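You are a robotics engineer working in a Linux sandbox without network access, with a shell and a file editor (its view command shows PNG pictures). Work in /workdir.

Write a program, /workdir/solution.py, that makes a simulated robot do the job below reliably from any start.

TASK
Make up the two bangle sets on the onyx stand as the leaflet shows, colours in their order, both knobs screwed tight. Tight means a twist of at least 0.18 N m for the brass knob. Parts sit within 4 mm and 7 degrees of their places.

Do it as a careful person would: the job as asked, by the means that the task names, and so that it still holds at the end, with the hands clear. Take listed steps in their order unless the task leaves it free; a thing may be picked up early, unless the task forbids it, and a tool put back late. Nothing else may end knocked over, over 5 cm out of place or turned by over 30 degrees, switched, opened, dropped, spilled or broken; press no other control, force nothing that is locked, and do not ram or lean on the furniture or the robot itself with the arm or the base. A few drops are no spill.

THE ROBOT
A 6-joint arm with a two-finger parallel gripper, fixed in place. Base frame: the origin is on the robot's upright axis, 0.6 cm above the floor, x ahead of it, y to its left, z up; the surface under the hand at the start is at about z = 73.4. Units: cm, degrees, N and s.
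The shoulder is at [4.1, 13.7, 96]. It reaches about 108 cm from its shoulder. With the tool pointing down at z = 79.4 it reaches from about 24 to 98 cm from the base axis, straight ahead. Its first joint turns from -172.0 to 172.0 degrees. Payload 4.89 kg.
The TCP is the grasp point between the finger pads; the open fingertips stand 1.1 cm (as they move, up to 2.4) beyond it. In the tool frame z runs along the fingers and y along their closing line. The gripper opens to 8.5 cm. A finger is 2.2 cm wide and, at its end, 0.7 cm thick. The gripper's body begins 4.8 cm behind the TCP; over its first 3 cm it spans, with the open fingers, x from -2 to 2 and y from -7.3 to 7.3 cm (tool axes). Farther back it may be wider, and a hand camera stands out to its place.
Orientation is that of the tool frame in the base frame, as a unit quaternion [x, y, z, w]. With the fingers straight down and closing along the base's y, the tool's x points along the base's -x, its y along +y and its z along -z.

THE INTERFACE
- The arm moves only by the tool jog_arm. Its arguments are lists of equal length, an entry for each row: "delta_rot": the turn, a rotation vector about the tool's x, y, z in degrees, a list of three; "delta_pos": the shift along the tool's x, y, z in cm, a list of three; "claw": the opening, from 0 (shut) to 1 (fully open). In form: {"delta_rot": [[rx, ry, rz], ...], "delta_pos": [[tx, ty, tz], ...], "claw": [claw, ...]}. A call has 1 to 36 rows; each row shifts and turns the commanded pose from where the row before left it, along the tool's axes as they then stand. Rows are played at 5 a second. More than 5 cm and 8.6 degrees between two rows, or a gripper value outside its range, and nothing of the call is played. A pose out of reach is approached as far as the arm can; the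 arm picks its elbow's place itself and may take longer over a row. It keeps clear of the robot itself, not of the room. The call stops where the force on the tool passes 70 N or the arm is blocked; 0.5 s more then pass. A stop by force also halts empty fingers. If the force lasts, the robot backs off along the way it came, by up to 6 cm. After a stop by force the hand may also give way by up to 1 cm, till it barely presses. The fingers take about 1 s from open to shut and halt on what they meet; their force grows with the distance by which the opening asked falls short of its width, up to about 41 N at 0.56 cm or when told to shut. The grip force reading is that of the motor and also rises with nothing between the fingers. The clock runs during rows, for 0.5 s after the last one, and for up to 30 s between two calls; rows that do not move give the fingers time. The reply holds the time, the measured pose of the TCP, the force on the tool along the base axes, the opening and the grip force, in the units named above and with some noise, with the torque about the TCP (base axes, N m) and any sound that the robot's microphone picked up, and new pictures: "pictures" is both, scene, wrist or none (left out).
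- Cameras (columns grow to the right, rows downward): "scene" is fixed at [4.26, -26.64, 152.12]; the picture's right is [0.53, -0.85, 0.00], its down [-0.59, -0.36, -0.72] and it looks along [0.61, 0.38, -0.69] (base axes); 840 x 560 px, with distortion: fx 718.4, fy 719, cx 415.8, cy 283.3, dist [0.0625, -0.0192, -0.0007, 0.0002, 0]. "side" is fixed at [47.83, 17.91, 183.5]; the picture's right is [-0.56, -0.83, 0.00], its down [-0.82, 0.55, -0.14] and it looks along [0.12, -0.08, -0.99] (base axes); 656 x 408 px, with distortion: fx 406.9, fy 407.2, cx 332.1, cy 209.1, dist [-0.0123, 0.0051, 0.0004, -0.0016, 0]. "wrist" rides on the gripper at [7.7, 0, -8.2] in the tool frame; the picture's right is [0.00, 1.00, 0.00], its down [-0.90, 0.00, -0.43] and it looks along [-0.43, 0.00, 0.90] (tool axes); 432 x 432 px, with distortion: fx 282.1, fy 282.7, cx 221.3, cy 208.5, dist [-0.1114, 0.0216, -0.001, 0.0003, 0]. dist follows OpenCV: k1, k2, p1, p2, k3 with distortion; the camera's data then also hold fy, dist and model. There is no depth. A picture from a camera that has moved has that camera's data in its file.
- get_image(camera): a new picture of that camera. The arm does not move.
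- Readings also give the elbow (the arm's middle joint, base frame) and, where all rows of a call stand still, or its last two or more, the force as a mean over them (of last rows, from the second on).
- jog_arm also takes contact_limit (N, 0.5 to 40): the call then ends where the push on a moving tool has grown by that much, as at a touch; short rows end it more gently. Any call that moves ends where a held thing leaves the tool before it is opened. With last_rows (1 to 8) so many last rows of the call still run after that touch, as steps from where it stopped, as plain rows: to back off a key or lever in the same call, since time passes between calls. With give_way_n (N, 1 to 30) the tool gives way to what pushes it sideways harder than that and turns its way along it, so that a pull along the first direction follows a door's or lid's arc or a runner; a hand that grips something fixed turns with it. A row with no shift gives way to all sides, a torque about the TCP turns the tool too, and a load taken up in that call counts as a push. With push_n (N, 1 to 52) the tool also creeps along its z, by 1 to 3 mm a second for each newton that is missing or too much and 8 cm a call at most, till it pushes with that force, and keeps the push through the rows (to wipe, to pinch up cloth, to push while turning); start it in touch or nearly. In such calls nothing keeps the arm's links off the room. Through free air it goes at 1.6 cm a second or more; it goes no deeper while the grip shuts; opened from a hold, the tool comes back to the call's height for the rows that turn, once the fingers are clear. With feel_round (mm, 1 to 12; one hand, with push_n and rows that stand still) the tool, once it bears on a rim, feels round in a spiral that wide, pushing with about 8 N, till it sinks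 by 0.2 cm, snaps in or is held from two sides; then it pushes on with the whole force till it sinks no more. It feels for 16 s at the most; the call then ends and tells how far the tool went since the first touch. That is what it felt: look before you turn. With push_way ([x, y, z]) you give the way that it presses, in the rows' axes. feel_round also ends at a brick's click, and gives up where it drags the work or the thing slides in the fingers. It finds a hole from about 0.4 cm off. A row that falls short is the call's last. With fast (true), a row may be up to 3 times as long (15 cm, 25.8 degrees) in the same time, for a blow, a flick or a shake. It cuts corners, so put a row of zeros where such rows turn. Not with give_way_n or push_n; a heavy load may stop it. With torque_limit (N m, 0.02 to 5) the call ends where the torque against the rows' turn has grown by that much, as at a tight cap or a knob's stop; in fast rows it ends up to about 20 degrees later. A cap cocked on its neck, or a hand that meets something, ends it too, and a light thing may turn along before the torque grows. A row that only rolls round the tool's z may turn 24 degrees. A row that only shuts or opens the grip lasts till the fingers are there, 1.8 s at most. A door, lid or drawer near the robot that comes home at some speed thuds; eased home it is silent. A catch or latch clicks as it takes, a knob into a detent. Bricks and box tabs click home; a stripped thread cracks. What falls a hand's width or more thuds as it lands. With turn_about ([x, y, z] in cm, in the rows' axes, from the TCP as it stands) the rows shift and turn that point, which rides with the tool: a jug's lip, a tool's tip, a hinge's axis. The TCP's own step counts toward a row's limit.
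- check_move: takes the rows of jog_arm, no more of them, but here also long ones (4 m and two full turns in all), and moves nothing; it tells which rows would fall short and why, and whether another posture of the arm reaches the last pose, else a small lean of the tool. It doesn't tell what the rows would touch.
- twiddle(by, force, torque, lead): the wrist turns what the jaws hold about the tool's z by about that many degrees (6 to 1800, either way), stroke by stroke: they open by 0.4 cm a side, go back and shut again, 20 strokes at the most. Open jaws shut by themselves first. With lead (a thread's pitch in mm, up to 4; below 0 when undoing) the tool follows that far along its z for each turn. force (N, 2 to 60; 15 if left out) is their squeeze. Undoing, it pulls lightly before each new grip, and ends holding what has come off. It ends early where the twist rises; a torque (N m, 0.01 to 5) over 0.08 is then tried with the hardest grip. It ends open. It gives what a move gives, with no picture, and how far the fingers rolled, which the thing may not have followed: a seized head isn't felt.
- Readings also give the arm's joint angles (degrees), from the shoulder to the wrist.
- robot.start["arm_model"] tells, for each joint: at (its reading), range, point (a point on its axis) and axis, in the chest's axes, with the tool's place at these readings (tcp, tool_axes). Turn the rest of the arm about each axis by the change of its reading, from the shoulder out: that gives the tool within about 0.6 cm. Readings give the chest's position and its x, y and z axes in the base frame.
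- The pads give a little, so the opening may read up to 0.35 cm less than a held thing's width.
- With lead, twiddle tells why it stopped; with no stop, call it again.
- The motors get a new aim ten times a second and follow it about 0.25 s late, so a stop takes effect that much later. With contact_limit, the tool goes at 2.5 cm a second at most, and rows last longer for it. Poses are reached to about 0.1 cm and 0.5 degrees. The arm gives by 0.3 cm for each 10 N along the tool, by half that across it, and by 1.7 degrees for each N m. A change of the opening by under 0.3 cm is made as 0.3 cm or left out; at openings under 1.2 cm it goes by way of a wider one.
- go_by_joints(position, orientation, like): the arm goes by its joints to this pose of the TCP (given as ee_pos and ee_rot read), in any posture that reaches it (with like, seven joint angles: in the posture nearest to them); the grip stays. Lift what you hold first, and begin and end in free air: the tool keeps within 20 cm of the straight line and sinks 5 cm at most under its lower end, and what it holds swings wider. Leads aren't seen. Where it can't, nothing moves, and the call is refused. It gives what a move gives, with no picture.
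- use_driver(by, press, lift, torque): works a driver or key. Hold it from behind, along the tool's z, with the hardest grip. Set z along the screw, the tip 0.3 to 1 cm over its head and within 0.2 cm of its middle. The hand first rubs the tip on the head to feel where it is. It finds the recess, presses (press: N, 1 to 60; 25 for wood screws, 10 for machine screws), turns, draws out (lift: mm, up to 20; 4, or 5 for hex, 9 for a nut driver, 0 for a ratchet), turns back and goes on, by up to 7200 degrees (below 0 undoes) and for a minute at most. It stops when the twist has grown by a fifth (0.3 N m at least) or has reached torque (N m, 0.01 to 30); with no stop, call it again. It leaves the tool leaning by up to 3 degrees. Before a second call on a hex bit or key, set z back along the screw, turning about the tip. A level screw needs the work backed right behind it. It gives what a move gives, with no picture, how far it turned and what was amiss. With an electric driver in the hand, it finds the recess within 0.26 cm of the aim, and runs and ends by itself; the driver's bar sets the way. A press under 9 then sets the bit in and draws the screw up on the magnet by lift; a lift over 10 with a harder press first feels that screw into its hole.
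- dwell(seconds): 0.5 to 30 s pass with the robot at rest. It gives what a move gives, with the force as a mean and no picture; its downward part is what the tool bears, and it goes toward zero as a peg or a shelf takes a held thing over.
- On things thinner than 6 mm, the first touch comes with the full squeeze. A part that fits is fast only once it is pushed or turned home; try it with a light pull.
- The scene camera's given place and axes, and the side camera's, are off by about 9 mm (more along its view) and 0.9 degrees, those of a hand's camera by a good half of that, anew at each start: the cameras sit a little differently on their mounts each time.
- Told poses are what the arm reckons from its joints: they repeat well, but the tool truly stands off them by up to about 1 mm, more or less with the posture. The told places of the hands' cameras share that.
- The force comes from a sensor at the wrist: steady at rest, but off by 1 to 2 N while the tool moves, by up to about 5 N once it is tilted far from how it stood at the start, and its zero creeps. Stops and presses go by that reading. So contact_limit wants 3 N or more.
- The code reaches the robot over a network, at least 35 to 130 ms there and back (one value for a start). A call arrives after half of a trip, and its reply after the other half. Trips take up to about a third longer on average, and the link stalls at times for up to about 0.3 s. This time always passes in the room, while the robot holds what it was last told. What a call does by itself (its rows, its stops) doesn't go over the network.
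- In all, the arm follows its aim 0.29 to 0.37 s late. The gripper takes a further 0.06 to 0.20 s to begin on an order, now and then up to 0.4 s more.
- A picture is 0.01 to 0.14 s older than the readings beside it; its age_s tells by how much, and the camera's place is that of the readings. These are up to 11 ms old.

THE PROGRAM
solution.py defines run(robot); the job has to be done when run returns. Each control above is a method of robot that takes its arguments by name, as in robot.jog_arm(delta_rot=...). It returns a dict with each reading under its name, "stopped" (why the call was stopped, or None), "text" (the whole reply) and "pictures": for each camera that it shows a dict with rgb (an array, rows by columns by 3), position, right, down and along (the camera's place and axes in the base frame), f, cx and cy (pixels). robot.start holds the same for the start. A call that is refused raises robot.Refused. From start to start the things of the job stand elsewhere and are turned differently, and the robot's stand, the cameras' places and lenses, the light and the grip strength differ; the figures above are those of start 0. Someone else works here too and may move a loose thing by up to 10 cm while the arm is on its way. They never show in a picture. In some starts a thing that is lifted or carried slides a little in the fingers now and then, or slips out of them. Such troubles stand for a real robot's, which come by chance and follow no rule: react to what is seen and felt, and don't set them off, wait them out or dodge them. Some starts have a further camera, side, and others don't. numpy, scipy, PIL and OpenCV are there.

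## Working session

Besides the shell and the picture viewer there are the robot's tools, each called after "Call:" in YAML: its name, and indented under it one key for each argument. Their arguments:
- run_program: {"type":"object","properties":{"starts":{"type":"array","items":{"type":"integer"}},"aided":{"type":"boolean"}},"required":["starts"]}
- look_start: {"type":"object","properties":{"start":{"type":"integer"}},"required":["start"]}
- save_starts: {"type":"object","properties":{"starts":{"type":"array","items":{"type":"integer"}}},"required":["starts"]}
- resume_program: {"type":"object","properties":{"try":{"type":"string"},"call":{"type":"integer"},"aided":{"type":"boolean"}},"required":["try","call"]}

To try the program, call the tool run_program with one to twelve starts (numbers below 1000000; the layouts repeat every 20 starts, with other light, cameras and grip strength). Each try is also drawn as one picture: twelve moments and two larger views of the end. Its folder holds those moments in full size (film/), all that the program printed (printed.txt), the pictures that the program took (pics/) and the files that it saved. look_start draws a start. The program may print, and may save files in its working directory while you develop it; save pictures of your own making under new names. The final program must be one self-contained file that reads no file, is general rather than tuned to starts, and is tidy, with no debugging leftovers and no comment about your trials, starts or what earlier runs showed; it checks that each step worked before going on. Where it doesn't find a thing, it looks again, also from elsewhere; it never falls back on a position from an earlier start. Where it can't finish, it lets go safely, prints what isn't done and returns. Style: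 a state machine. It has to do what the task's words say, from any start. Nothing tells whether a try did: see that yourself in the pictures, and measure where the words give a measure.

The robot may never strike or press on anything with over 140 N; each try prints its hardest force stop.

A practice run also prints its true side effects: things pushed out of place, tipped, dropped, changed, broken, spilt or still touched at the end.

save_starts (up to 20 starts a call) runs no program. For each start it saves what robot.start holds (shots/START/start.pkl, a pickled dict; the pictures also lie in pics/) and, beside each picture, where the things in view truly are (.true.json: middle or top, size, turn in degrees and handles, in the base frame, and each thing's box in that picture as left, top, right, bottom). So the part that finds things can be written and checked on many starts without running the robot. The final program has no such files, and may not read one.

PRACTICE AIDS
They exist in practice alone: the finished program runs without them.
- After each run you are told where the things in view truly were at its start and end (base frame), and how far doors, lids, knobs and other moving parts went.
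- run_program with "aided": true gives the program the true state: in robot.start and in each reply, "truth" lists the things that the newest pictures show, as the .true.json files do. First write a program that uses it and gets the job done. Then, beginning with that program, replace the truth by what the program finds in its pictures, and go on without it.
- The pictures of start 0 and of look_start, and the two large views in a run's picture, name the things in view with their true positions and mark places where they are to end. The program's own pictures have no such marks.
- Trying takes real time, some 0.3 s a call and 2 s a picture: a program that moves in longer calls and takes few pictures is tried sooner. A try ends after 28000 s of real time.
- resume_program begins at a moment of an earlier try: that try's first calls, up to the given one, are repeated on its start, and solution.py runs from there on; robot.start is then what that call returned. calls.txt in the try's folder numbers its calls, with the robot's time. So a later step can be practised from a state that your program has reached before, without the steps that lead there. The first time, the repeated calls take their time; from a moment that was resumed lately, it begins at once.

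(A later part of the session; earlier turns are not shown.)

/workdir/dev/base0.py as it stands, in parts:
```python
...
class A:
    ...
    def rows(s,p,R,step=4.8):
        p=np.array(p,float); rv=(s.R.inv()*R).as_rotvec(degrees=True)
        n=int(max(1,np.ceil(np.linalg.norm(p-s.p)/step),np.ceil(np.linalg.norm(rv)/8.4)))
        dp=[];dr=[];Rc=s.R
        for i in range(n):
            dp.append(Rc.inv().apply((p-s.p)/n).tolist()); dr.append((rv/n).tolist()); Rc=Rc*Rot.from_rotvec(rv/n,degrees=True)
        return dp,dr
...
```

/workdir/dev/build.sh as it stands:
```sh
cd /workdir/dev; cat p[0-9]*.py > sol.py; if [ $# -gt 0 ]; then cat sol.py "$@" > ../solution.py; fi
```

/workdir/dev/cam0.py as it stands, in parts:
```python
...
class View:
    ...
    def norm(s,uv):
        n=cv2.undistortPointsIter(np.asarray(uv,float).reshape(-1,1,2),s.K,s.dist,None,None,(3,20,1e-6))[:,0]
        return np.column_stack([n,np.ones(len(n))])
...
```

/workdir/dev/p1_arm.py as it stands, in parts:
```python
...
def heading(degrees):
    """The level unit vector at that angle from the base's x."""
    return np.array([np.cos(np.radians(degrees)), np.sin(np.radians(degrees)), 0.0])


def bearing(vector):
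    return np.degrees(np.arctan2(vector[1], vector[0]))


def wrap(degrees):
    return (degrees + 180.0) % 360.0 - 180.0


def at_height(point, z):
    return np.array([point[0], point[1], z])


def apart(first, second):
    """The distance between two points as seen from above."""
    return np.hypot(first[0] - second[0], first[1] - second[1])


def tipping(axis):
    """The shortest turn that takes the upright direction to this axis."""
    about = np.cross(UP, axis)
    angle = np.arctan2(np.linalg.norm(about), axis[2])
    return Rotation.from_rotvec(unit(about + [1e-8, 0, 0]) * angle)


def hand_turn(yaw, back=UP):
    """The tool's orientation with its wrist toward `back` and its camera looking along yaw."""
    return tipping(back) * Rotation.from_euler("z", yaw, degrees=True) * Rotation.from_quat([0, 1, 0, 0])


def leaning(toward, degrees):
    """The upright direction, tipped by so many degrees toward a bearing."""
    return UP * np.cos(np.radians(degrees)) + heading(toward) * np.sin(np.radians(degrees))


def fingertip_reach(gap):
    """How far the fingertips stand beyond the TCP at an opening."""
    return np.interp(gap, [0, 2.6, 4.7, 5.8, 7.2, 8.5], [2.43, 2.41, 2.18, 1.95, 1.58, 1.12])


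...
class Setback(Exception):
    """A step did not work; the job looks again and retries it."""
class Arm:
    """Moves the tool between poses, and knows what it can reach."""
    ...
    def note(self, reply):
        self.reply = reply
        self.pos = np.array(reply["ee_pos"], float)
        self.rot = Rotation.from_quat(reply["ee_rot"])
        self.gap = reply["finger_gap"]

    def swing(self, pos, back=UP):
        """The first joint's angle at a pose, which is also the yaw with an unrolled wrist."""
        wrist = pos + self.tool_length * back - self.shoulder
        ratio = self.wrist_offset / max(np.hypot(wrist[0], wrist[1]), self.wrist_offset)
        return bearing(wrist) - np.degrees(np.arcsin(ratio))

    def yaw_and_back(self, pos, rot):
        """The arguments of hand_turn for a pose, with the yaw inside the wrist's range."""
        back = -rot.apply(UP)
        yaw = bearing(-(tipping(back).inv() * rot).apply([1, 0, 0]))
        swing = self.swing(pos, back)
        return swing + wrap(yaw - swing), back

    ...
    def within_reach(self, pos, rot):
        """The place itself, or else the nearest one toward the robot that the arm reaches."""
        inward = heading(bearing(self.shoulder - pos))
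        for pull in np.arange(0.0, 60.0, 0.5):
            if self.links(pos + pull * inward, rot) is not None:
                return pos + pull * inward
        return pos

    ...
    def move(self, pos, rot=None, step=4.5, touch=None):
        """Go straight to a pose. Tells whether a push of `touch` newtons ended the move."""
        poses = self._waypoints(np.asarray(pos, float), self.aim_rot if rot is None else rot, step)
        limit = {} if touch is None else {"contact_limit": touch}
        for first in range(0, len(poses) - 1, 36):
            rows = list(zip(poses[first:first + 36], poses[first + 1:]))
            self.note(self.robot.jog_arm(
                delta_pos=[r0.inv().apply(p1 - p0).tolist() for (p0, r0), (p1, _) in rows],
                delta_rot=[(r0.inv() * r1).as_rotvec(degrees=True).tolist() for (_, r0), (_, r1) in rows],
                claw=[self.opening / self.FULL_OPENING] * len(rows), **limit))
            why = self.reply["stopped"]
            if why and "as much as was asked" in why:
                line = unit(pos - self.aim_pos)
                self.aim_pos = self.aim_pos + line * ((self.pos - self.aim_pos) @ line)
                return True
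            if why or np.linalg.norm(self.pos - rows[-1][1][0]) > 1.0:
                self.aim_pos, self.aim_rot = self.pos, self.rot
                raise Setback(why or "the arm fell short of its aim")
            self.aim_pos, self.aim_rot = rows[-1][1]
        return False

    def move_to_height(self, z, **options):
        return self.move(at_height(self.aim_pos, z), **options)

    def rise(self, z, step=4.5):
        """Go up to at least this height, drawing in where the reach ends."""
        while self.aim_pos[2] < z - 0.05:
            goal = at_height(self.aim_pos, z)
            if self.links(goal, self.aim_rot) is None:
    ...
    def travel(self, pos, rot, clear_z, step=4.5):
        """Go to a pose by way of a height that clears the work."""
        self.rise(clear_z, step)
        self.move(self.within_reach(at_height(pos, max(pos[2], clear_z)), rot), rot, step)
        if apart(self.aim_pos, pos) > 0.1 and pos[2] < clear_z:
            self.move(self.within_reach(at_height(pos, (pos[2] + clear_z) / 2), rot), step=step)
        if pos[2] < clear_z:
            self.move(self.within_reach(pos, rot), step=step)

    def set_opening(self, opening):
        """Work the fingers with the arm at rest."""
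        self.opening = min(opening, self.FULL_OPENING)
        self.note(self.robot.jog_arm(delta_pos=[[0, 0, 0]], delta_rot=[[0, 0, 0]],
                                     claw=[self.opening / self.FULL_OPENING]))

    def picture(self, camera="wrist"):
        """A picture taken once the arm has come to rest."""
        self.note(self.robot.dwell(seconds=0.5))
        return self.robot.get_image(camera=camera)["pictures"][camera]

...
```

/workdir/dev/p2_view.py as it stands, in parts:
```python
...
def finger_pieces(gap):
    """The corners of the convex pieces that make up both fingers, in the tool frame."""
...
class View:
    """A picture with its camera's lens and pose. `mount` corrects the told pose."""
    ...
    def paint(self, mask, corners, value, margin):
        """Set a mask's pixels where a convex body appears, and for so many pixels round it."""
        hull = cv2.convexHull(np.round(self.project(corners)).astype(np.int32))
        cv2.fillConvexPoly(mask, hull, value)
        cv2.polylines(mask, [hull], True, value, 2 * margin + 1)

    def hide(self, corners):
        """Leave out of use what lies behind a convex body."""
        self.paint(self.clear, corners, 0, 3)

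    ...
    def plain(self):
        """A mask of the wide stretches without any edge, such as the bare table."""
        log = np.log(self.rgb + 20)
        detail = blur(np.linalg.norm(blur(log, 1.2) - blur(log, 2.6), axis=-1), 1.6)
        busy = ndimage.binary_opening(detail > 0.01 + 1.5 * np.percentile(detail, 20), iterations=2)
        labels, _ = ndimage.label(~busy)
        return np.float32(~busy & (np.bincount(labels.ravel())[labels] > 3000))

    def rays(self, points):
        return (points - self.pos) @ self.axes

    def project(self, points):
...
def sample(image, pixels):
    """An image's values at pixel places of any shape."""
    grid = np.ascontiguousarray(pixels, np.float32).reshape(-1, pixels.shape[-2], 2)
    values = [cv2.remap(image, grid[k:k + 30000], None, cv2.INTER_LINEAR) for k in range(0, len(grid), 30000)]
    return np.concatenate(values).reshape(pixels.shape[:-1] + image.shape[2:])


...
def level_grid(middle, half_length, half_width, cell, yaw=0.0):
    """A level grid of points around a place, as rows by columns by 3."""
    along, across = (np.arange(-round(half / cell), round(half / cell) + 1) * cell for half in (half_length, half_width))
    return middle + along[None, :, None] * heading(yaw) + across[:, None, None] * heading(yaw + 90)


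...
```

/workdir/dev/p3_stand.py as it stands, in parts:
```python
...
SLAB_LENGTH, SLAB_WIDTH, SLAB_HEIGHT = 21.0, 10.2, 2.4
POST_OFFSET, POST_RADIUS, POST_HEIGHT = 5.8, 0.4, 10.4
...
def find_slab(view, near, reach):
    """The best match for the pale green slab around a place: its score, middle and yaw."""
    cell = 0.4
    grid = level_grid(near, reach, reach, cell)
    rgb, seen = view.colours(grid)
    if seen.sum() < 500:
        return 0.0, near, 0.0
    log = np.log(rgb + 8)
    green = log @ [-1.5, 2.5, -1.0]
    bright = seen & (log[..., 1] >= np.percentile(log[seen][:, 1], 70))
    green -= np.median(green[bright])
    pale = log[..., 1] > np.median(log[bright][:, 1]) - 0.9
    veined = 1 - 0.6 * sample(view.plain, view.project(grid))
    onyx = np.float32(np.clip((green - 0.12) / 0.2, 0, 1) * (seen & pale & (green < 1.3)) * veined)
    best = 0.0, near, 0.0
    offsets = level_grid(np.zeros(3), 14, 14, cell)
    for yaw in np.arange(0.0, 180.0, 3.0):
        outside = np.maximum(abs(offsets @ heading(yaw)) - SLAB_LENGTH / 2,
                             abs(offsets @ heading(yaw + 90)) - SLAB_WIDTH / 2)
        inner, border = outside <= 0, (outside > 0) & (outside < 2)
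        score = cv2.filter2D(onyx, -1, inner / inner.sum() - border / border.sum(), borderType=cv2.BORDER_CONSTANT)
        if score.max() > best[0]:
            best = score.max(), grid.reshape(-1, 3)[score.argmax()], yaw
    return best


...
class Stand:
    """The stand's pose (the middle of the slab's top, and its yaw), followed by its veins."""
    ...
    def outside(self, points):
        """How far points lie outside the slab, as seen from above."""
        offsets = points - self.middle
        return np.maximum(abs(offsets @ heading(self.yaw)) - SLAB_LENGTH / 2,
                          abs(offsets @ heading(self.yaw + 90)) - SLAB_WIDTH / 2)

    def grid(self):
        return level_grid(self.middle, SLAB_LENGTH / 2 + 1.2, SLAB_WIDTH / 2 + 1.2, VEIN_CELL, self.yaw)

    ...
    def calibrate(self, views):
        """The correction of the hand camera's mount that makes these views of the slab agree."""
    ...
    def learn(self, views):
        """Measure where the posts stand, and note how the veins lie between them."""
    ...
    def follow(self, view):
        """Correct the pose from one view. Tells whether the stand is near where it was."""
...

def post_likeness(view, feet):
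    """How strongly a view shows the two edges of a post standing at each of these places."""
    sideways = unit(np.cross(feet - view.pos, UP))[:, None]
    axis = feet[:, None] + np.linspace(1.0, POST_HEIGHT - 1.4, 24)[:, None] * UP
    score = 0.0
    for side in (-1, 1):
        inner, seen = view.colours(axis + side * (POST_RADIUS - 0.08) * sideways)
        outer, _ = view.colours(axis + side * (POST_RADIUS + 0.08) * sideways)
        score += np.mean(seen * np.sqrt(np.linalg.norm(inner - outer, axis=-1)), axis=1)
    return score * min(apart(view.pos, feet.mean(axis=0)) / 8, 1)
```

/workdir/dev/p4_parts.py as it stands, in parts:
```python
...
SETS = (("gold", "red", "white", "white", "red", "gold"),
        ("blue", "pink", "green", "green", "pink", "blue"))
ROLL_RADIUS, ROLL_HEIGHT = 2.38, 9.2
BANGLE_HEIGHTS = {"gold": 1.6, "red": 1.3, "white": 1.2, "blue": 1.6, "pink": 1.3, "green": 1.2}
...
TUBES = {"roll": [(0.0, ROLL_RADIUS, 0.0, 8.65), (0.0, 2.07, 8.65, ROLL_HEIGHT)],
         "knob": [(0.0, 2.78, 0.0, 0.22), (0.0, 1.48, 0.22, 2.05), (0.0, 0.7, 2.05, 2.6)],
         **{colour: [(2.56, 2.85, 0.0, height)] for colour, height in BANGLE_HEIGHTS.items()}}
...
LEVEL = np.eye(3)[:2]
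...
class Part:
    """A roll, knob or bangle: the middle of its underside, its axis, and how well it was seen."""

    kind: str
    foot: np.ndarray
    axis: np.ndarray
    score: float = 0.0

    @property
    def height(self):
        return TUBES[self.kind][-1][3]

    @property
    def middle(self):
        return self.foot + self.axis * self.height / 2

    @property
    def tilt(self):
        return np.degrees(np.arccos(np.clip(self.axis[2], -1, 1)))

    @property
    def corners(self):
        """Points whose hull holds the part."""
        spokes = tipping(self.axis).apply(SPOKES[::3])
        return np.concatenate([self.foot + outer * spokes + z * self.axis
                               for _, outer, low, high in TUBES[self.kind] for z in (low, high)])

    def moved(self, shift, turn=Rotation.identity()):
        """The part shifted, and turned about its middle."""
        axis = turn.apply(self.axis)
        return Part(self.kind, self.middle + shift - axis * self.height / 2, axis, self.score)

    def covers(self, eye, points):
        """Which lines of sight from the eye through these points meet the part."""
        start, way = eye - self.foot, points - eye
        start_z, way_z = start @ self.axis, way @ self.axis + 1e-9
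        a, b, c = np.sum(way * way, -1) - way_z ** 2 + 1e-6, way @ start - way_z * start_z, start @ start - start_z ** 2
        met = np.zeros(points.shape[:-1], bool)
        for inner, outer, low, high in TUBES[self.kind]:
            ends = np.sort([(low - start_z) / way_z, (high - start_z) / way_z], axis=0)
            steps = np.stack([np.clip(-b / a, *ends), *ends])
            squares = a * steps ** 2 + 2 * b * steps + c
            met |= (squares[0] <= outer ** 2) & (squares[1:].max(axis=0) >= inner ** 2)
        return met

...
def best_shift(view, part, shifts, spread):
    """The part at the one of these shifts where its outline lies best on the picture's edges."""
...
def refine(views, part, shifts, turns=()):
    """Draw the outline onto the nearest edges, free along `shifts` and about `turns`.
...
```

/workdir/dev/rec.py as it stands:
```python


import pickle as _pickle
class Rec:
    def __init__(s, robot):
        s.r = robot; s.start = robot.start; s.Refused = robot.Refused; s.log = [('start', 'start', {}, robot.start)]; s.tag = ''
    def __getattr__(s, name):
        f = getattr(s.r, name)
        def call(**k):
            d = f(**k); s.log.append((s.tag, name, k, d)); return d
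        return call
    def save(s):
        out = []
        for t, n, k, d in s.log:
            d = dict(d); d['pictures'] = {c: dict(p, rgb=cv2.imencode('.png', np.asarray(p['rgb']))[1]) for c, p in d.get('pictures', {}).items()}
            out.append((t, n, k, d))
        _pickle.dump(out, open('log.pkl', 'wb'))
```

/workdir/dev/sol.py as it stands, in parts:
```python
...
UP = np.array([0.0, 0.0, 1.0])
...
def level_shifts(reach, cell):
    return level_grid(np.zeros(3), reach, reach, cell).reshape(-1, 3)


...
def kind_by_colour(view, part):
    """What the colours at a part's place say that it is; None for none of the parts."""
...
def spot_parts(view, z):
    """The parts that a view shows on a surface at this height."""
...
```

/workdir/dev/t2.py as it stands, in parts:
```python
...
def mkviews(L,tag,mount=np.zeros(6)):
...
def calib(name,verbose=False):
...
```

View /workdir/v/a.png

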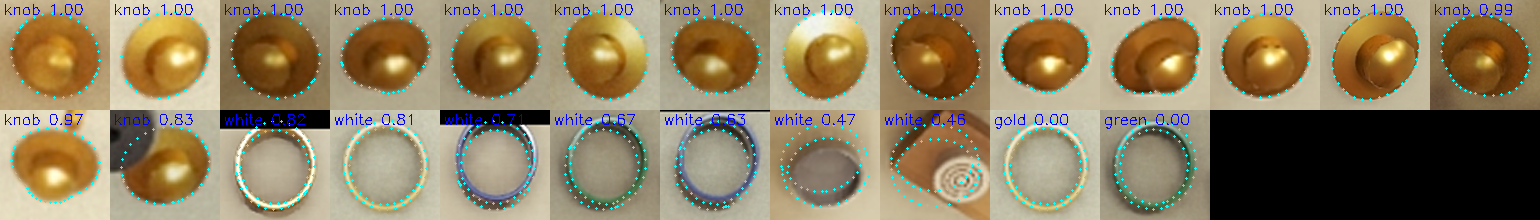

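```bash
cd /workdir/dev && python - <<'EOF'
s=open('p3_stand.py').read()
s=s.replace('''    rgb, seen = view.colours(grid)
    if seen.sum() < 500:''','''    rgb, seen = view.colours(grid)
    seen &= np.linalg.norm(grid - near, axis=-1) < reach
    if seen.sum() < 500:''')
s=s.replace('''    veined = 1 - 0.6 * sample(view.plain, view.project(grid))
    onyx = np.float32(np.clip((green - 0.12) / 0.2, 0, 1) * (seen & pale & (green < 1.3)) * veined)
''','''    onyx = np.float32(np.clip((green - 0.12) / 0.2, 0, 1) * (seen & pale & (green < 1.3)))
''')
s=s.replace('''    def grid(self):''','''    def corners(self):
        """The slab's eight corners."""
        return np.array([self.middle + along * heading(self.yaw) + across * heading(self.yaw + 90) - depth * UP
                         for along in (-SLAB_LENGTH / 2, SLAB_LENGTH / 2)
                         for across in (-SLAB_WIDTH / 2, SLAB_WIDTH / 2) for depth in (0, SLAB_HEIGHT)])

    def grid(self):''')
s=s.replace('''

def post_likeness''','''
    def find_again(self, view):
        """Look for the stand after it has been moved. Tells whether it was found."""
        before = self.middle, self.yaw
        _, middle, yaw = find_slab(view, self.middle, 28)
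        for turn in (0, 180, -8, 172, 8, 188):
            self.middle, self.yaw = middle, yaw + turn
            if self.follow(view):
                return True
        self.middle, self.yaw = before
        return False


def post_likeness''')
open('p3_stand.py','w').write(s)

s=open('p1_arm.py').read()
s=s.replace('''            self.aim_pos, self.aim_rot = rows[-1][1]
        return False
''','''            self.aim_pos, self.aim_rot = rows[-1][1]
        return False

    def settle(self, pos):
        """Nudge the tool until its measured place is over this one."""
        for _ in range(3):
            if apart(pos, self.pos) < 0.06:
                break
            self.move(self.aim_pos + at_height(pos - self.pos, 0), step=0.5)
''')
s=s.replace('''        self.move(self.within_reach(at_height(pos, max(pos[2], clear_z)), rot), rot, step)
        if apart(self.aim_pos, pos) > 0.1 and pos[2] < clear_z:
            self.move(self.within_reach(at_height(pos, (pos[2] + clear_z) / 2), rot), step=step)
        if pos[2] < clear_z:
            self.move(self.within_reach(pos, rot), step=step)
''','''        self.move(self.within_reach(at_height(pos, max(pos[2], clear_z)), rot), rot, step)
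        # The rows are relative, so the reckoned aim is drawn toward the measured pose.
        self.note(self.robot.dwell(seconds=0.5))
        self.aim_pos = self.pos
        self.aim_rot = Rotation.from_rotvec(0.3 * (self.rot * self.aim_rot.inv()).as_rotvec()) * self.aim_rot
''').replace('"""Go to a pose by way of a height that clears the work."""','"""Go to above a place, at a height that clears the work."""')
s=s.replace('''        self.gap = reply["finger_gap"]
''','''        self.gap = reply["finger_gap"]
        self.at_rest = False

    def rest(self):
        """Let the arm come to rest."""
        if not self.at_rest:
            self.note(self.robot.dwell(seconds=0.5))
            self.at_rest = True
''').replace('''        # The rows are relative, so the reckoned aim is drawn toward the measured pose.
        self.note(self.robot.dwell(seconds=0.5))
''','''        self.rest()
        # The rows are relative, so the reckoned aim is drawn toward the measured pose.
''').replace('''        self.note(self.robot.dwell(seconds=0.5))
        return self.robot.get_image''','''        self.rest()
        return self.robot.get_image''')
open('p1_arm.py','w').write(s)
EOF
cat > p6_table.py <<'EOF'


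# ------------------------------------------------------ planning the grasps

@dataclass
class Grip:
    """How a kind of part is held: the opening before, the width felt, and the fingertips' height."""

    opening: float
    width: float
    tip_height: float


GRIPS = {"roll": Grip(7.4, 4.8, 6.2), "knob": Grip(5.0, 3.0, 0.62),
         **{colour: Grip(7.4, 5.75, 0.35) for colour in BANGLE_HEIGHTS}}


def hand_balls(opening):
    """Balls that enclose the fingers, the gripper and its camera: x, y, z in the tool frame, and radius."""
    tip, half = fingertip_reach(opening), opening / 2
    finger = [(-0.6, half + 0.4, tip - 0.5, 0.5), (0.6, half + 0.4, tip - 0.5, 0.5), (0, half + 0.9, tip - 2.0, 1.2),
              (0, half + 1.4, tip - 4.4, 2.0), (0, 5.0, -6.2, 2.2)]
    body = [(0, 0, -9.5, 4.0), (0, 0, -15, 4.2), (0, 0, -21, 4.5), (8.2, 0, -9.3, 2.8), (5.5, 0, -12, 2.0)]
    return np.array([(x, side * y, z, radius) for side in (-1, 1) for x, y, z, radius in finger] + body)


def grasp_place(part, rot):
    """Where the TCP has to be to take a part with the tool turned so."""
    across, back = rot.apply([1, 0, 0]), -rot.apply(UP)
    grip, slope = GRIPS[part.kind], abs(across[2])
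    if part.tilt < 45:
        point = part.foot + grip.tip_height * part.axis
    else:
        point = part.foot + 0.7 * part.height * part.axis - (ROLL_RADIUS - 0.7) * UP
    fingertips = point + (1.1 - 1.2 * slope) * slope * UP + 1.2 * across[2] * across
    return fingertips + fingertip_reach(grip.width) * back


def cylinder_distance(points, foot, axis, radius, height):
    along = (points - foot) @ axis
    out = np.linalg.norm(points - foot - along[:, None] * axis, axis=1) - radius
    beyond = abs(along - height / 2) - height / 2
    return np.hypot(np.maximum(out, 0), np.maximum(beyond, 0)) + np.minimum(np.maximum(out, beyond), 0)


class Table:
    """The loose parts round the stand, and where the air over them has been seen to be free."""

    def __init__(self, arm, stand):
        self.arm, self.stand = arm, stand
        self.z = stand.middle[2] - SLAB_HEIGHT
        self.parts, self.sights = [], []

    def note(self, view):
        """Take in a view, and give the parts that it shows. A part's score adds up over the views."""
        found = [part for part in spot_parts(view, self.z) if self.stand.outside(part.middle) > 1.0]
        free = view.plain.copy()
        for body in found + [self.stand]:
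            view.paint(free, body.corners, 1, 8)
        self.sights.append((view, np.float32(ndimage.distance_transform_edt(free * view.clear))))
        for part in found:
            same = [old for old in self.parts if old.kind == part.kind and apart(old.middle, part.middle) < 2]
            score = part.score + sum(old.score for old in same)
            self.parts = [old for old in self.parts if old not in same] + [Part(part.kind, part.foot, part.axis, score)]
        return found

    def forget(self, place):
        self.parts = [part for part in self.parts if apart(part.middle, place) > 3]

    def known_distance(self, points):
        """How far points are from the stand and the loose parts."""
        above = points[:, 2] - self.stand.middle[2]
        distances = [np.maximum(self.stand.outside(points), above)]
        distances += [cylinder_distance(points, self.stand.post(index), UP, 2.9, POST_HEIGHT + 0.5) for index in (0, 1)]
        distances += [cylinder_distance(points, part.foot, part.axis, TUBES[part.kind][0][1], part.height)
                      for part in self.parts]
        return np.min(distances, axis=0)

    def free_distance(self, points):
        """How much free air some view shows round each point, with nothing but the table behind it."""
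        return np.max([sample(room, view.project(points)) * view.rays(points)[:, 2] / view.focal[0]
                       for view, room in self.sights], axis=0)

    def risk(self, pos, rot, opening):
        """A measure of how near the hand and arm come to anything at a pose; endless if out of reach."""
        outward = heading(bearing(pos - self.arm.shoulder))
        links = self.arm.links(pos, rot)
        if links is None or any(self.arm.links(pos + outward + z * UP, rot) is None for z in (0, 5)):
            return np.inf
        balls = hand_balls(opening)
        hand, radii = pos + rot.apply(balls[:, :3]), balls[:, 3]
        limbs = np.concatenate([np.linspace(a, b, count) for a, b, count in zip(links, links[1:], (20, 4, 4))])
        gaps = np.concatenate([self.known_distance(hand) - radii, self.known_distance(limbs) - 4.5,
                               limbs[:, 2] - self.z - 6.0, (hand[:, 2] - self.z - radii)[radii > 2]])
        unseen = np.maximum(radii + 1.0 - self.free_distance(hand), 0)[hand[:, 2] < self.z + 16]
        return 10 * np.sum(np.maximum(1.2 - gaps, 0) ** 2) + 0.3 * np.sum(unseen ** 2)

    def plan_grasp(self, part):
        """The safest orientation for taking a part, leaning no more than is needed."""
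        swing = self.arm.swing(part.foot)
        if part.tilt < 45:
            options = [(swing + turn, 0) for turn in range(-165, 166, 15)]
            options += [(swing + turn + flip, lean * np.sign(90 - flip)) for lean in range(8, 49, 4)
                        for turn in range(-50, 51, 10) for flip in (0, 180)]
        else:
            options = [(bearing(part.axis), -lean) for lean in (42, 47, 52)]
        best, least = None, np.inf
        for yaw, lean in options:
            cost = 0.004 * abs(wrap(yaw - swing)) + (12 + 0.5 * abs(lean) if lean else 0)
            if cost < least:
                rot = hand_turn(yaw, leaning(yaw + 180, lean))
                cost += self.risk(grasp_place(part, rot), rot, GRIPS[part.kind].opening)
                if cost < least:
                    best, least = rot, cost
        if best is None:
            raise Setback(f"the {part.name} is out of reach")
        self.cost = least
        return best

    def plan_setting_down(self, held):
        """The safest pose that stands a held part upright on a free spot near the stand."""
        others = np.float32([part.foot[:2] for part in self.parts] + list(self.stand.corners[:, :2]))
        on_table = cv2.convexHull(np.concatenate([others, np.float32(self.emptied).reshape(-1, 2)]))
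        spots = level_grid(at_height(self.stand.middle, self.z), 30, 30, 1.5).reshape(-1, 3)
        spots = np.array([spot for spot in spots if 45 < apart(spot, self.arm.shoulder) < 82
                          and cv2.pointPolygonTest(on_table, spot[:2], False) >= 0])
        room = np.minimum(self.known_distance(spots + 0.5 * UP), self.free_distance(spots) + 1.0)
        best, least = None, np.inf
        for index in np.argsort(-room)[:60:4]:
            for turn in range(0, 360, 20):
                rot = Rotation.from_euler("z", turn, degrees=True) * upright_holding(held, 0.0)
                pos = spots[index] - rot.apply(held.foot)
                cost = self.risk(pos, rot, GRIPS[held.kind].opening) + max(8 - room[index], 0) ** 2
                cost += 0.004 * abs(self.arm.yaw_and_back(pos, rot)[0] - self.arm.yaw_and_back(self.arm.pos, self.arm.rot)[0])
                if cost < least:
                    best, least = (pos, rot), cost
        if best is None:
            raise Setback("there is no free spot on the table")
        return best


def upright_holding(held, yaw):
    """The tool's orientation at this yaw that makes a held part stand upright."""
    return tipping(hand_turn(yaw).apply(held.axis)).inv() * hand_turn(yaw)
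EOF
python - <<'EOF'
s=open('/workdir/dev/p3_stand.py').read()
s=s.replace("    def corners(self):","    @property\n    def corners(self):")
open('/workdir/dev/p3_stand.py','w').write(s)
s=open('/workdir/dev/p6_table.py').read()
s=s.replace("self.parts, self.sights = [], []","self.parts, self.sights, self.emptied = [], [], []")
open('/workdir/dev/p6_table.py','w').write(s)
s=open('/workdir/dev/p4_parts.py').read()
s=s.replace('''    @property
    def height(self):''','''    @property
    def name(self):
        return f"{self.kind} bangle" if self.kind in BANGLE_HEIGHTS else self.kind

    @property
    def height(self):''')
s=s.replace('''    def covers(self''','''    def out_of(self, pos, rot):
        """The part in the base frame, from the frame of a tool at this pose."""
        return Part(self.kind, pos + rot.apply(self.foot), rot.apply(self.axis), self.score)

    def into(self, pos, rot):
        """The part in the frame of a tool at this pose."""
        return self.out_of(-rot.inv().apply(pos), rot.inv())

    def covers(self''')
open('/workdir/dev/p4_parts.py','w').write(s)
EOF
cat > p7_job.py <<'EOF'


# ----------------------------------------------------------------- the job

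NOMINAL_TABLE_Z = 74.0
CLEAR_HEIGHT = 16.0      # over the table, for the lowest point of the hand and of what it holds
PALM_DEPTH = 4.8
TOUCH = 4.0
KNOB_LEAD_IN, KNOB_SEATED = 0.4, 1.2     # how far a knob sinks over the post when set on, and when tight
THREAD_PITCH_MM = 1.25
TIGHTENING_TORQUE = 0.3

# Views of the slab for calibration: turn of the wrist, shift ahead, shift to the left, height.
CALIBRATION_VIEWS = ((0, 0, 0, 19), (75, 0, 0, 19), (150, 0, 0, 19), (-75, 0, 0, 19), (-150, 0, 0, 19),
                     (0, 0, 7, 19), (0, 0, -7, 19), (0, -7, 0, 22), (0, 6, 0, 28))
PROBES = [np.zeros(3)] + [ring * heading(angle) for ring in (1, 2) for angle in range(0, 360, 60 // ring)]


@dataclass
class Step:
    """One part to fit: its kind, its post, and the height of its underside over the slab."""

    kind: str
    post: int
    height: float

    def __str__(self):
        name = Part(self.kind, UP, UP).name
        return f"{name} at {self.height:.1f} cm on the {('left', 'right')[self.post]} post"


def leaflet_steps():
    steps = [Step("roll", post, 0.0) for post in (0, 1)]
    for level in range(len(SETS[0])):
        for post, colours in enumerate(SETS):
            steps.append(Step(colours[level], post, sum(BANGLE_HEIGHTS[below] for below in colours[:level])))
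    return steps + [Step("knob", post, POST_HEIGHT - KNOB_SEATED) for post in (0, 1)]


class State(Enum):
    FIND_STAND = auto()
    MEASURE_STAND = auto()
    SURVEY = auto()
    APPROACH = auto()
    PICK = auto()
    SET_DOWN = auto()
    FIT = auto()
    SCREW = auto()
    CHECK = auto()
    RECOVER = auto()
    WITHDRAW = auto()
    END = auto()


class Job:
    """The state machine. Each state is the method of that name, which gives the next state."""

    def __init__(self, robot):
        self.robot, self.arm = robot, Arm(robot)
        self.mount = np.zeros(6)
        self.stand = self.table = None
        self.steps = leaflet_steps()
        self.target = self.held = None
        self.surveys = self.setbacks = 0

    def run(self):
        state = State.FIND_STAND
        while state is not State.END:
            try:
                state = getattr(self, state.name.lower())()
            except (Setback, self.robot.Refused) as setback:
                print(f"{state.name}: {setback}")
                self.setbacks += 1
                if state is State.WITHDRAW:
                    state = State.END
                else:
                    state = State.RECOVER if self.setbacks < 12 else State.WITHDRAW
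        for step in self.steps:
            print(f"Not done: {step}")

    # ------------------------------------------------------------- helpers

    @property
    def table_z(self):
        return self.table.z if self.table else NOMINAL_TABLE_Z

    def go_over(self, place, rot):
        """Carry the hand, and what it holds, to above a place."""
        lowest = -rot.apply(self.held.corners)[:, 2].min() if self.held else 0.0
        self.arm.travel(place, rot, self.table_z + CLEAR_HEIGHT + max(lowest, 2.0), 3.0 if self.held else 4.5)

    def look(self):
        view = View(self.arm.picture(), self.mount)
        for corners in finger_pieces(self.arm.gap):
            view.hide(self.arm.pos + self.arm.rot.apply(corners))
        return view

    def yaw_across_stand(self):
        """The yaw nearest to the arm's own at which the camera sees both posts side by side."""
        swing = self.arm.swing(self.stand.middle)
        return swing + wrap(2 * (self.stand.yaw + 90 - swing)) / 2

    def feel_top(self, expected, margin):
        """The height of what is under the shut fingers, by touching it."""
        arm, tips = self.arm, fingertip_reach(0.0)
        self.go_over(expected + (tips + margin) * UP, hand_turn(self.yaw_across_stand()))
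        arm.set_opening(0.0)
        arm.settle(expected)
        touched = arm.move_to_height(expected[2] + tips - margin, step=0.2, touch=TOUCH)
        height = arm.pos[2] - tips
        arm.move_to_height(expected[2] + tips + margin + 1.0)
        if not touched:
            raise Setback("nothing was felt where the post should be")
        return height

    def check_hold(self):
        if abs(self.arm.gap - GRIPS[self.held.kind].width) > 0.4:
            raise Setback(f"the {self.held.name} is not in the fingers")

    def held_as_seen(self, view):
        """The held part in the tool's frame, after any slide in the fingers."""
        arm = self.arm
        expected = self.held.out_of(arm.pos, arm.rot)
        across, closing, along = arm.rot.as_matrix().T
        slides = level_shifts(1.2, 0.15)[:, :2] @ [across, along]
        guesses = [best_shift(view, expected.moved(0, Rotation.from_rotvec(turn * closing, degrees=True)), slides, 0.08)
                   for turn in range(-24, 25, 6)]
        fits = [refine([view], guess, np.array([across, along]), [closing])
                for guess in (expected, max(guesses, key=lambda guess: guess.score))]
        seen = max(fits, key=lambda fit: fit.score)
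        self.dbg = seen.into(arm.pos, arm.rot)
        slid = np.linalg.norm(seen.foot - expected.foot) > 0.25 or np.linalg.norm(seen.axis - expected.axis) > 0.06
        return seen.into(arm.pos, arm.rot) if slid else self.held

    def let_go(self):
        self.arm.set_opening(GRIPS[self.held.kind].opening)
        self.held = None

    # -------------------------------------------------------------- states

    def find_stand(self):
        """Find the slab in the fixed cameras, or else by sweeping the hand camera over the table."""
        arm = self.arm
        base = at_height(arm.shoulder, NOMINAL_TABLE_Z + SLAB_HEIGHT)
        sightings = [find_slab(View(arm.picture(camera)), base, 100) for camera in self.robot.start["pictures"]]
        places = [middle for score, middle, _ in sorted(sightings, key=lambda sighting: -sighting[0]) if score > 0.3]
        places += [base + 68 * heading(bearing(arm.pos - base) + turn) for turn in (0, -25, 25, -50, 50)]
        arm.opening = arm.FULL_OPENING
        for place in places:
            yaw = arm.swing(place)
            self.go_over(place + 28 * UP - 5 * heading(yaw), hand_turn(yaw))
            score, middle, slab_yaw = find_slab(self.look(), place, 35)
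            if score > 0.45:
                left = bearing(middle - base) + 90
                self.stand = Stand(middle, left + wrap(2 * (slab_yaw - left)) / 2)
                return State.MEASURE_STAND
        raise Setback("the stand is not in sight")

    def measure_stand(self):
        """Calibrate the hand camera on the slab, find the posts, and feel how high they are."""
        stand, views = self.stand, []
        yaw = self.arm.swing(stand.middle)
        self.mount = np.zeros(6)
        for turn, ahead, left, height in CALIBRATION_VIEWS:
            place = stand.middle + ahead * heading(yaw) + left * heading(yaw + 90)
            self.go_over(at_height(place, NOMINAL_TABLE_Z + height), hand_turn(yaw + turn))
            views.append(self.look())
        mount = stand.calibrate(views)
        stand.learn(views)
        camera_up = views[0].told_rot.inv().apply(UP)
        rise = self.feel_top(stand.post(0, POST_HEIGHT - mount[:3] @ camera_up), 3.0) - stand.post(0, POST_HEIGHT)[2]
        mount[:3] += rise * camera_up
        stand.middle[2] += rise
        self.mount, self.table = mount, Table(self.arm, stand)
        return State.SURVEY

    def survey(self):
        """Look outward from over the stand, all the way round; farther out when asked again."""
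        if self.surveys == 3:
            print(f"No loose part was found for the {self.steps[0]}")
            return State.WITHDRAW
        radius, height, first = ((20, 32, -157), (28, 34, -140), (8, 24, -150))[self.surveys]
        self.surveys += 1
        self.arm.opening = self.arm.FULL_OPENING
        self.table.parts, self.table.sights = [], []
        for turn in range(first, 170, 45):
            yaw = self.arm.swing(self.stand.middle) + turn
            self.go_over(at_height(self.stand.middle + radius * heading(yaw), self.table_z + height), hand_turn(yaw))
            self.table.note(self.look())
        return State.APPROACH

    def approach(self):
        """Go over the best seen part of the kind that is due, and see whether it is still there."""
        kind, table = self.steps[0].kind, self.table
        choices = [part for part in table.parts if part.kind == kind]
        if not choices:
            return State.SURVEY
        part = max(choices, key=lambda choice: choice.score)
        table.forget(part.middle)
        rot = table.plan_grasp(part)
        self.arm.opening = self.arm.FULL_OPENING
        self.go_over(grasp_place(part, rot), rot)
        there = [seen for seen in table.note(self.look())
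                 if apart(seen.middle, part.middle) < 2 and GRIPS[seen.kind] == GRIPS[kind]]
        if not there:
            raise Setback(f"the {part.name} is not where it was seen")
        self.target = Part(kind, there[0].foot, there[0].axis)
        table.forget(self.target.middle)
        return State.PICK

    def pick(self):
        """Come down to just over the part, look at it once more, and take it."""
        arm, part = self.arm, self.target
        grip, rot = GRIPS[part.kind], self.table.plan_grasp(part)
        arm.opening = grip.opening
        self.go_over(grasp_place(part, rot), rot)
        overhang = part.corners[:, 2].max() - self.table_z - (grip.tip_height if part.tilt < 45 else 0.0)
        if arm.move(grasp_place(part, rot) + (overhang + 1.0) * UP, step=0.5, touch=1.5 * TOUCH):
            raise Setback(f"the hand met something over the {part.name}")
        view = self.look()
        part = refine([view], best_shift(view, part, level_shifts(0.8, 0.08), 0.07), LEVEL, [UP])
        kind = kind_by_colour(view, part)
        self.dbg = part, kind
        if kind != part.kind or part.score < 0.35:
            self.table.note(view)
            raise Setback(f"there is no {part.name} under the hand")
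        place = grasp_place(part, rot)
        arm.settle(place)
        if arm.move_to_height(place[2], step=0.4, touch=TOUCH):
            raise Setback(f"the fingers met something beside the {part.name}")
        arm.set_opening(0.0)
        view = self.look()
        self.held = part.into(arm.pos, arm.rot)
        self.held.foot[1] = 0.0
        self.check_hold()
        self.dbg2 = self.held, refine([view], self.held.out_of(arm.pos, arm.rot), LEVEL).into(arm.pos, arm.rot)
        self.table.emptied.append(part.foot[:2])
        return State.FIT if self.held.tilt > 176 else State.SET_DOWN

    def set_down(self):
        """Stand the held part on a free spot, from where it can be taken squarely."""
        arm = self.arm
        pos, rot = self.table.plan_setting_down(self.held)
        self.go_over(pos, rot)
        self.check_hold()
        if not arm.move(pos + UP, step=0.5, touch=1.5 * TOUCH):
            arm.move(pos - 0.1 * UP, step=0.15, touch=TOUCH)
        if arm.pos[2] > pos[2] + 1.0:
            raise Setback(f"the spot for the {self.held.name} is not free")
        part = self.held.out_of(arm.pos, arm.rot)
        self.let_go()
        self.table.parts.append(Part(part.kind, at_height(part.foot, self.table_z), UP, np.inf))
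        return State.APPROACH

    def fit(self):
        """Lower the held part over its post, feeling for the way in where it catches."""
        arm, stand, step = self.arm, self.stand, self.steps[0]
        yaw = self.yaw_across_stand()
        self.go_over(stand.post(step.post), hand_turn(yaw))
        view = self.look()
        self.check_hold()
        self.held = self.held_as_seen(view)
        if self.held.tilt < 170:
            return State.SET_DOWN
        if not stand.follow(view):
            raise Setback("the stand is not where it was")
        if self.held.tilt < 179:
            arm.move(arm.aim_pos, upright_holding(self.held, yaw))
        offset = -arm.rot.apply(self.held.foot)
        if step.kind == "roll":
            rim, depth, stride = POST_HEIGHT, 1.5, 0.13
        elif step.kind == "knob":
            rim, depth, stride = POST_HEIGHT, KNOB_LEAD_IN / 2, 0.15
        else:
            rim, depth, stride = ROLL_HEIGHT, 1.5, 0.15
        above = stand.post(step.post, rim + 0.5) + offset
        seat = stand.post(step.post, max(step.height, POST_HEIGHT + 0.3 - PALM_DEPTH - offset[2])) + offset
        arm.settle(above)
        arm.move_to_height(above[2], step=0.5, touch=TOUCH)
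        for probe in PROBES:
            arm.settle(above + stride * probe)
            arm.move_to_height(above[2] - 0.5 - depth - 0.6, step=0.2, touch=TOUCH)
            if arm.pos[2] < above[2] - 0.5 - depth:
                break
            arm.move_to_height(above[2])
        else:
            raise Setback(f"the {self.held.name} does not go onto its post")
        if step.kind == "knob":
            return State.SCREW
        if not arm.move_to_height(seat[2] + 0.5, step=0.5, touch=2 * TOUCH):
            arm.move_to_height(seat[2] + 0.05, step=0.2, touch=2 * TOUCH)
        if arm.pos[2] > seat[2] + 0.4:
            raise Setback(f"the {self.held.name} sticks on its way down")
        self.let_go()
        return State.CHECK

    def screw(self):
        """Run the knob down its thread until the twist shows that it is tight."""
        arm, rot = self.arm, hand_turn(self.yaw_across_stand())
        self.held = None
        for _ in range(8):
            if arm.screw(540, TIGHTENING_TORQUE, THREAD_PITCH_MM):
                return State.CHECK
            arm.move(arm.pos, rot)
        raise Setback("the knob does not tighten")

    def check(self):
        """See, or for a knob feel, that the part sits where it belongs."""
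        step, yaw = self.steps[0], self.yaw_across_stand()
        self.go_over(self.stand.post(step.post) - 8 * heading(yaw), hand_turn(yaw))
        view = self.look()
        self.stand.follow(view)
        if step.kind == "knob":
            top = self.stand.post(step.post, step.height + TUBES["knob"][-1][3])
            self.dbg = self.feel_top(top, 1.5) - top[2]
        self.steps.pop(0)
        self.surveys = self.setbacks = 0
        return State.APPROACH if self.steps else State.WITHDRAW

    def recover(self):
        """Get the hand clear after a setback, and go on from what it holds and sees."""
        arm = self.arm
        if self.table is None:
            return State.FIND_STAND
        arm.rest()
        if self.held and abs(arm.gap - GRIPS[self.held.kind].width) > 0.4:
            self.let_go()
        place = arm.pos
        self.go_over(at_height(place, self.table_z + 22), hand_turn(arm.swing(place)))
        if self.held:
            return State.SET_DOWN
        self.table.note(self.look())
        return State.APPROACH

    def withdraw(self):
        self.arm.rise(self.table_z + 26)
        return State.END


def run(robot):
    Job(robot).run()
EOF
cat > dbg.py <<'EOF'

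import copy as _copy
np.set_printoptions(precision=2, suppress=True)
def run(robot):
    r = Rec(robot); job = Job(r); notes = []
    def wrapper(name):
        f = getattr(job, name)
        def g():
            r.tag = f'{name} {16 - len(job.steps)}'; n0 = len(r.log); job.dbg = job.dbg2 = None
            try:
                return f()
            except Exception as e:
                job.dbg2 = repr(e); raise
            finally:
                notes.append(dict(tag=r.tag, n0=n0, n1=len(r.log), mount=job.mount.copy(), stand=job.stand and (job.stand.middle.copy(), job.stand.yaw),
                                  held=job.held and vars(job.held).copy(), target=job.target and vars(job.target).copy(), parts=job.table and [vars(p).copy() for p in job.table.parts],
                                  cost=getattr(job.table, 'cost', None), dbg=repr(job.dbg), dbg2=repr(job.dbg2)))
        setattr(job, name, g)
    for s in State:
        if s is not State.END: wrapper(s.name.lower())
    try: job.run()
    finally:
        r.save(); _pickle.dump((notes, job.stand and job.stand.pattern), open('notes.pkl', 'wb'))
EOF
sh build.sh rec.py dbg.py; python -c "import sol"; cat > t9.py <<'EOF'
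from t4 import *
class R: pass
for n in sys.argv[1:]:
    L,S,m=calib(n); r=R(); r.start=L[0][3]; a=Arm(r); T=Table(a,S)
    for v in mkviews(L,'survey',m): T.note(v)
    for p in list(T.parts):
        keep=T.parts; T.forget(p.middle); t=time.time(); rot=T.plan_grasp(p); y,b=a.yaw_and_back(p.foot,rot); lean=np.degrees(np.arccos(min(b[2],1)))
        o=''
        if lean>1:
            h=p.into(grasp_place(p,rot),rot); pos,r2=T.plan_setting_down(h); o=f'{pos} {h.out_of(pos,r2).tilt:.0f}'
        if T.cost>1.5: print(n,p.kind,p.foot,round(p.score,1),'yaw',round(y-a.swing(p.foot)),'lean',round(lean),'cost',round(T.cost,1),round(time.time()-t,2),o)
        T.parts=keep
EOF
python t9.py 008_start1 008_start3 008_start6 008_start7
```

```text
008_start1 white [101.72 -37.46  74.92] 0.5 yaw -10 lean 36 cost 52.2 0.45 [ 35.38 -49.24  77.5 ] 0
008_start1 white [101.2  -22.23  74.92] 0.5 yaw 0 lean 20 cost 22.0 0.39 [ 37.15 -46.14  77.49] 0
008_start1 gold [ 86.45 -33.48  74.92] 3.0 yaw -15 lean 0 cost 5.4 0.03 
008_start1 pink [ 65.75 -58.85  74.92] 2.4 yaw 15 lean 0 cost 11.5 0.03 
008_start1 knob [ 71.09 -49.05  74.92] 3.0 yaw 15 lean 0 cost 6.7 0.03 
008_start1 knob [ 76.04 -41.32  74.92] 4.0 yaw 15 lean 0 cost 4.1 0.03 
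008_start3 gold [ 85.44 -62.03  73.95] 2.0 yaw -10 lean 36 cost 34.2 0.45 [ 68.86 -48.76  76.53] 0
008_start3 gold [ 55.88 -63.42  73.95] 2.9 yaw 30 lean 0 cost 4.6 0.03 
008_start3 knob [ 65.86 -61.65  73.95] 3.0 yaw -30 lean 0 cost 9.5 0.03 
008_start3 knob [ 39.54 -73.55  73.95] 3.0 yaw 0 lean 0 cost 1.9 0.03 
008_start3 pink [ 46.79 -68.26  73.95] 2.6 yaw 60 lean 0 cost 2.1 0.03 
008_start3 roll [ 27.04 -93.29  73.95] 1.9 yaw 170 lean 16 cost 30.1 0.5 [ 68.08 -43.88  82.53] 0
008_start6 white [ 85.24 -35.92  74.01] 2.5 yaw -30 lean 0 cost 1.5 0.03 
008_start6 roll [ 76.97 -42.51  74.01] 4.8 yaw -30 lean 0 cost 2.0 0.03 
008_start7 white [99.89 -6.29 73.83] 0.5 yaw 0 lean 8 cost 27.7 0.56 [ 71.38 -27.44  76.27] 0
008_start7 white [81.53 -9.61 73.83] 0.5 yaw 105 lean 0 cost 13.7 0.03 
008_start7 red [ 46.21 -25.05  73.83] 2.9 yaw 120 lean 0 cost 3.4 0.03 
008_start7 red [ 51.28 -18.17  73.83] 2.9 yaw 150 lean 0 cost 2.4 0.03 
008_start7 white [ 36.44 -34.29  73.83] 2.6 yaw -45 lean 0 cost 3.8 0.03 
008_start7 blue [ 28.18 -55.43  73.83] 2.8 yaw -30 lean 0 cost 2.8 0.03 
008_start7 knob [ 42.01 -73.67  73.83] 4.0 yaw 30 lean 0 cost 2.0 0.03 
008_start7 pink [ 26.51 -66.31  73.83] 4.2 yaw -15 lean 0 cost 2.4 0.03 
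008_start7 white [ 28.32 -55.94  73.83] 0.7 yaw -15 lean 0 cost 2.2 0.03 
```

Call:
run_program:
  starts: [0]
  aided: true

```text
start 0: the program ran to its end; ended at 1124 s after 539 calls; force stops 0; side effects: none; picture: runs/009_start0/film.png
truly, at the start (base frame, cm): onyx bangle stand middle [69.7, 6.7, 79.8], turned -100.0 degrees; velvet roll middle [87.4, 25.8, 78.0], turned -174.0 degrees; gold stone bangle middle [76.0, 26.1, 74.2], turned -94.0 degrees; red stone bangle middle [59.1, 28.8, 74.1], turned 146.0 degrees; white stone bangle middle [68.4, 28.8, 74.0], turned 5.0 degrees; white stone bangle middle [54.4, 6.3, 74.0], turned -113.0 degrees; red stone bangle middle [63.5, 47.1, 74.1], turned 155.0 degrees; gold stone bangle middle [74.7, 43.1, 74.2], turned 26.0 degrees; velvet roll middle [85.1, 0.9, 78.0], turned 98.0 degrees; blue stone bangle middle [74.0, -24.7, 74.2], turned 93.0 degrees; pink stone bangle middle [64.7, -20.1, 74.1], turned -112.0 degrees; green stone bangle middle [83.4, -11.7, 74.0], turned 138.0 degrees; green stone bangle middle [73.9, -12.0, 74.0], turned -91.0 degrees; pink stone bangle middle [83.1, -25.2, 74.1], turned -26.0 degrees; blue stone bangle middle [54.6, -15.2, 74.2], turned 77.0 degrees; brass knob middle [83.6, 14.7, 74.7], turned 46.0 degrees
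truly, at the end (base frame, cm): onyx bangle stand middle [69.7, 6.7, 79.8], turned -100.0 degrees; velvet roll middle [70.8, 12.4, 80.4], turned -148.0 degrees; gold stone bangle middle [70.7, 12.5, 76.6], turned -131.0 degrees; red stone bangle middle [70.8, 12.4, 78.1], turned -7.0 degrees; white stone bangle middle [70.8, 12.3, 79.3], turned -18.0 degrees; white stone bangle middle [70.7, 12.3, 80.5], turned 51.0 degrees; red stone bangle middle [70.9, 12.3, 81.8], turned 86.0 degrees; gold stone bangle middle [70.9, 12.3, 83.2], turned -52.0 degrees; velvet roll middle [68.7, 0.9, 80.4], turned 96.0 degrees; blue stone bangle middle [68.8, 1.0, 76.6], turned 115.0 degrees; pink stone bangle middle [68.6, 0.9, 78.1], turned -88.0 degrees; green stone bangle middle [68.6, 0.9, 79.3], turned 131.0 degrees; green stone bangle middle [68.9, 0.8, 80.5], turned -80.0 degrees; pink stone bangle middle [68.7, 0.9, 81.8], turned -10.0 degrees; blue stone bangle middle [68.8, 0.9, 83.2], turned 10.0 degrees; brass knob middle [68.7, 0.9, 86.3], turned -58.0 degrees
APPROACH: the blue bangle is not where it was seen
```

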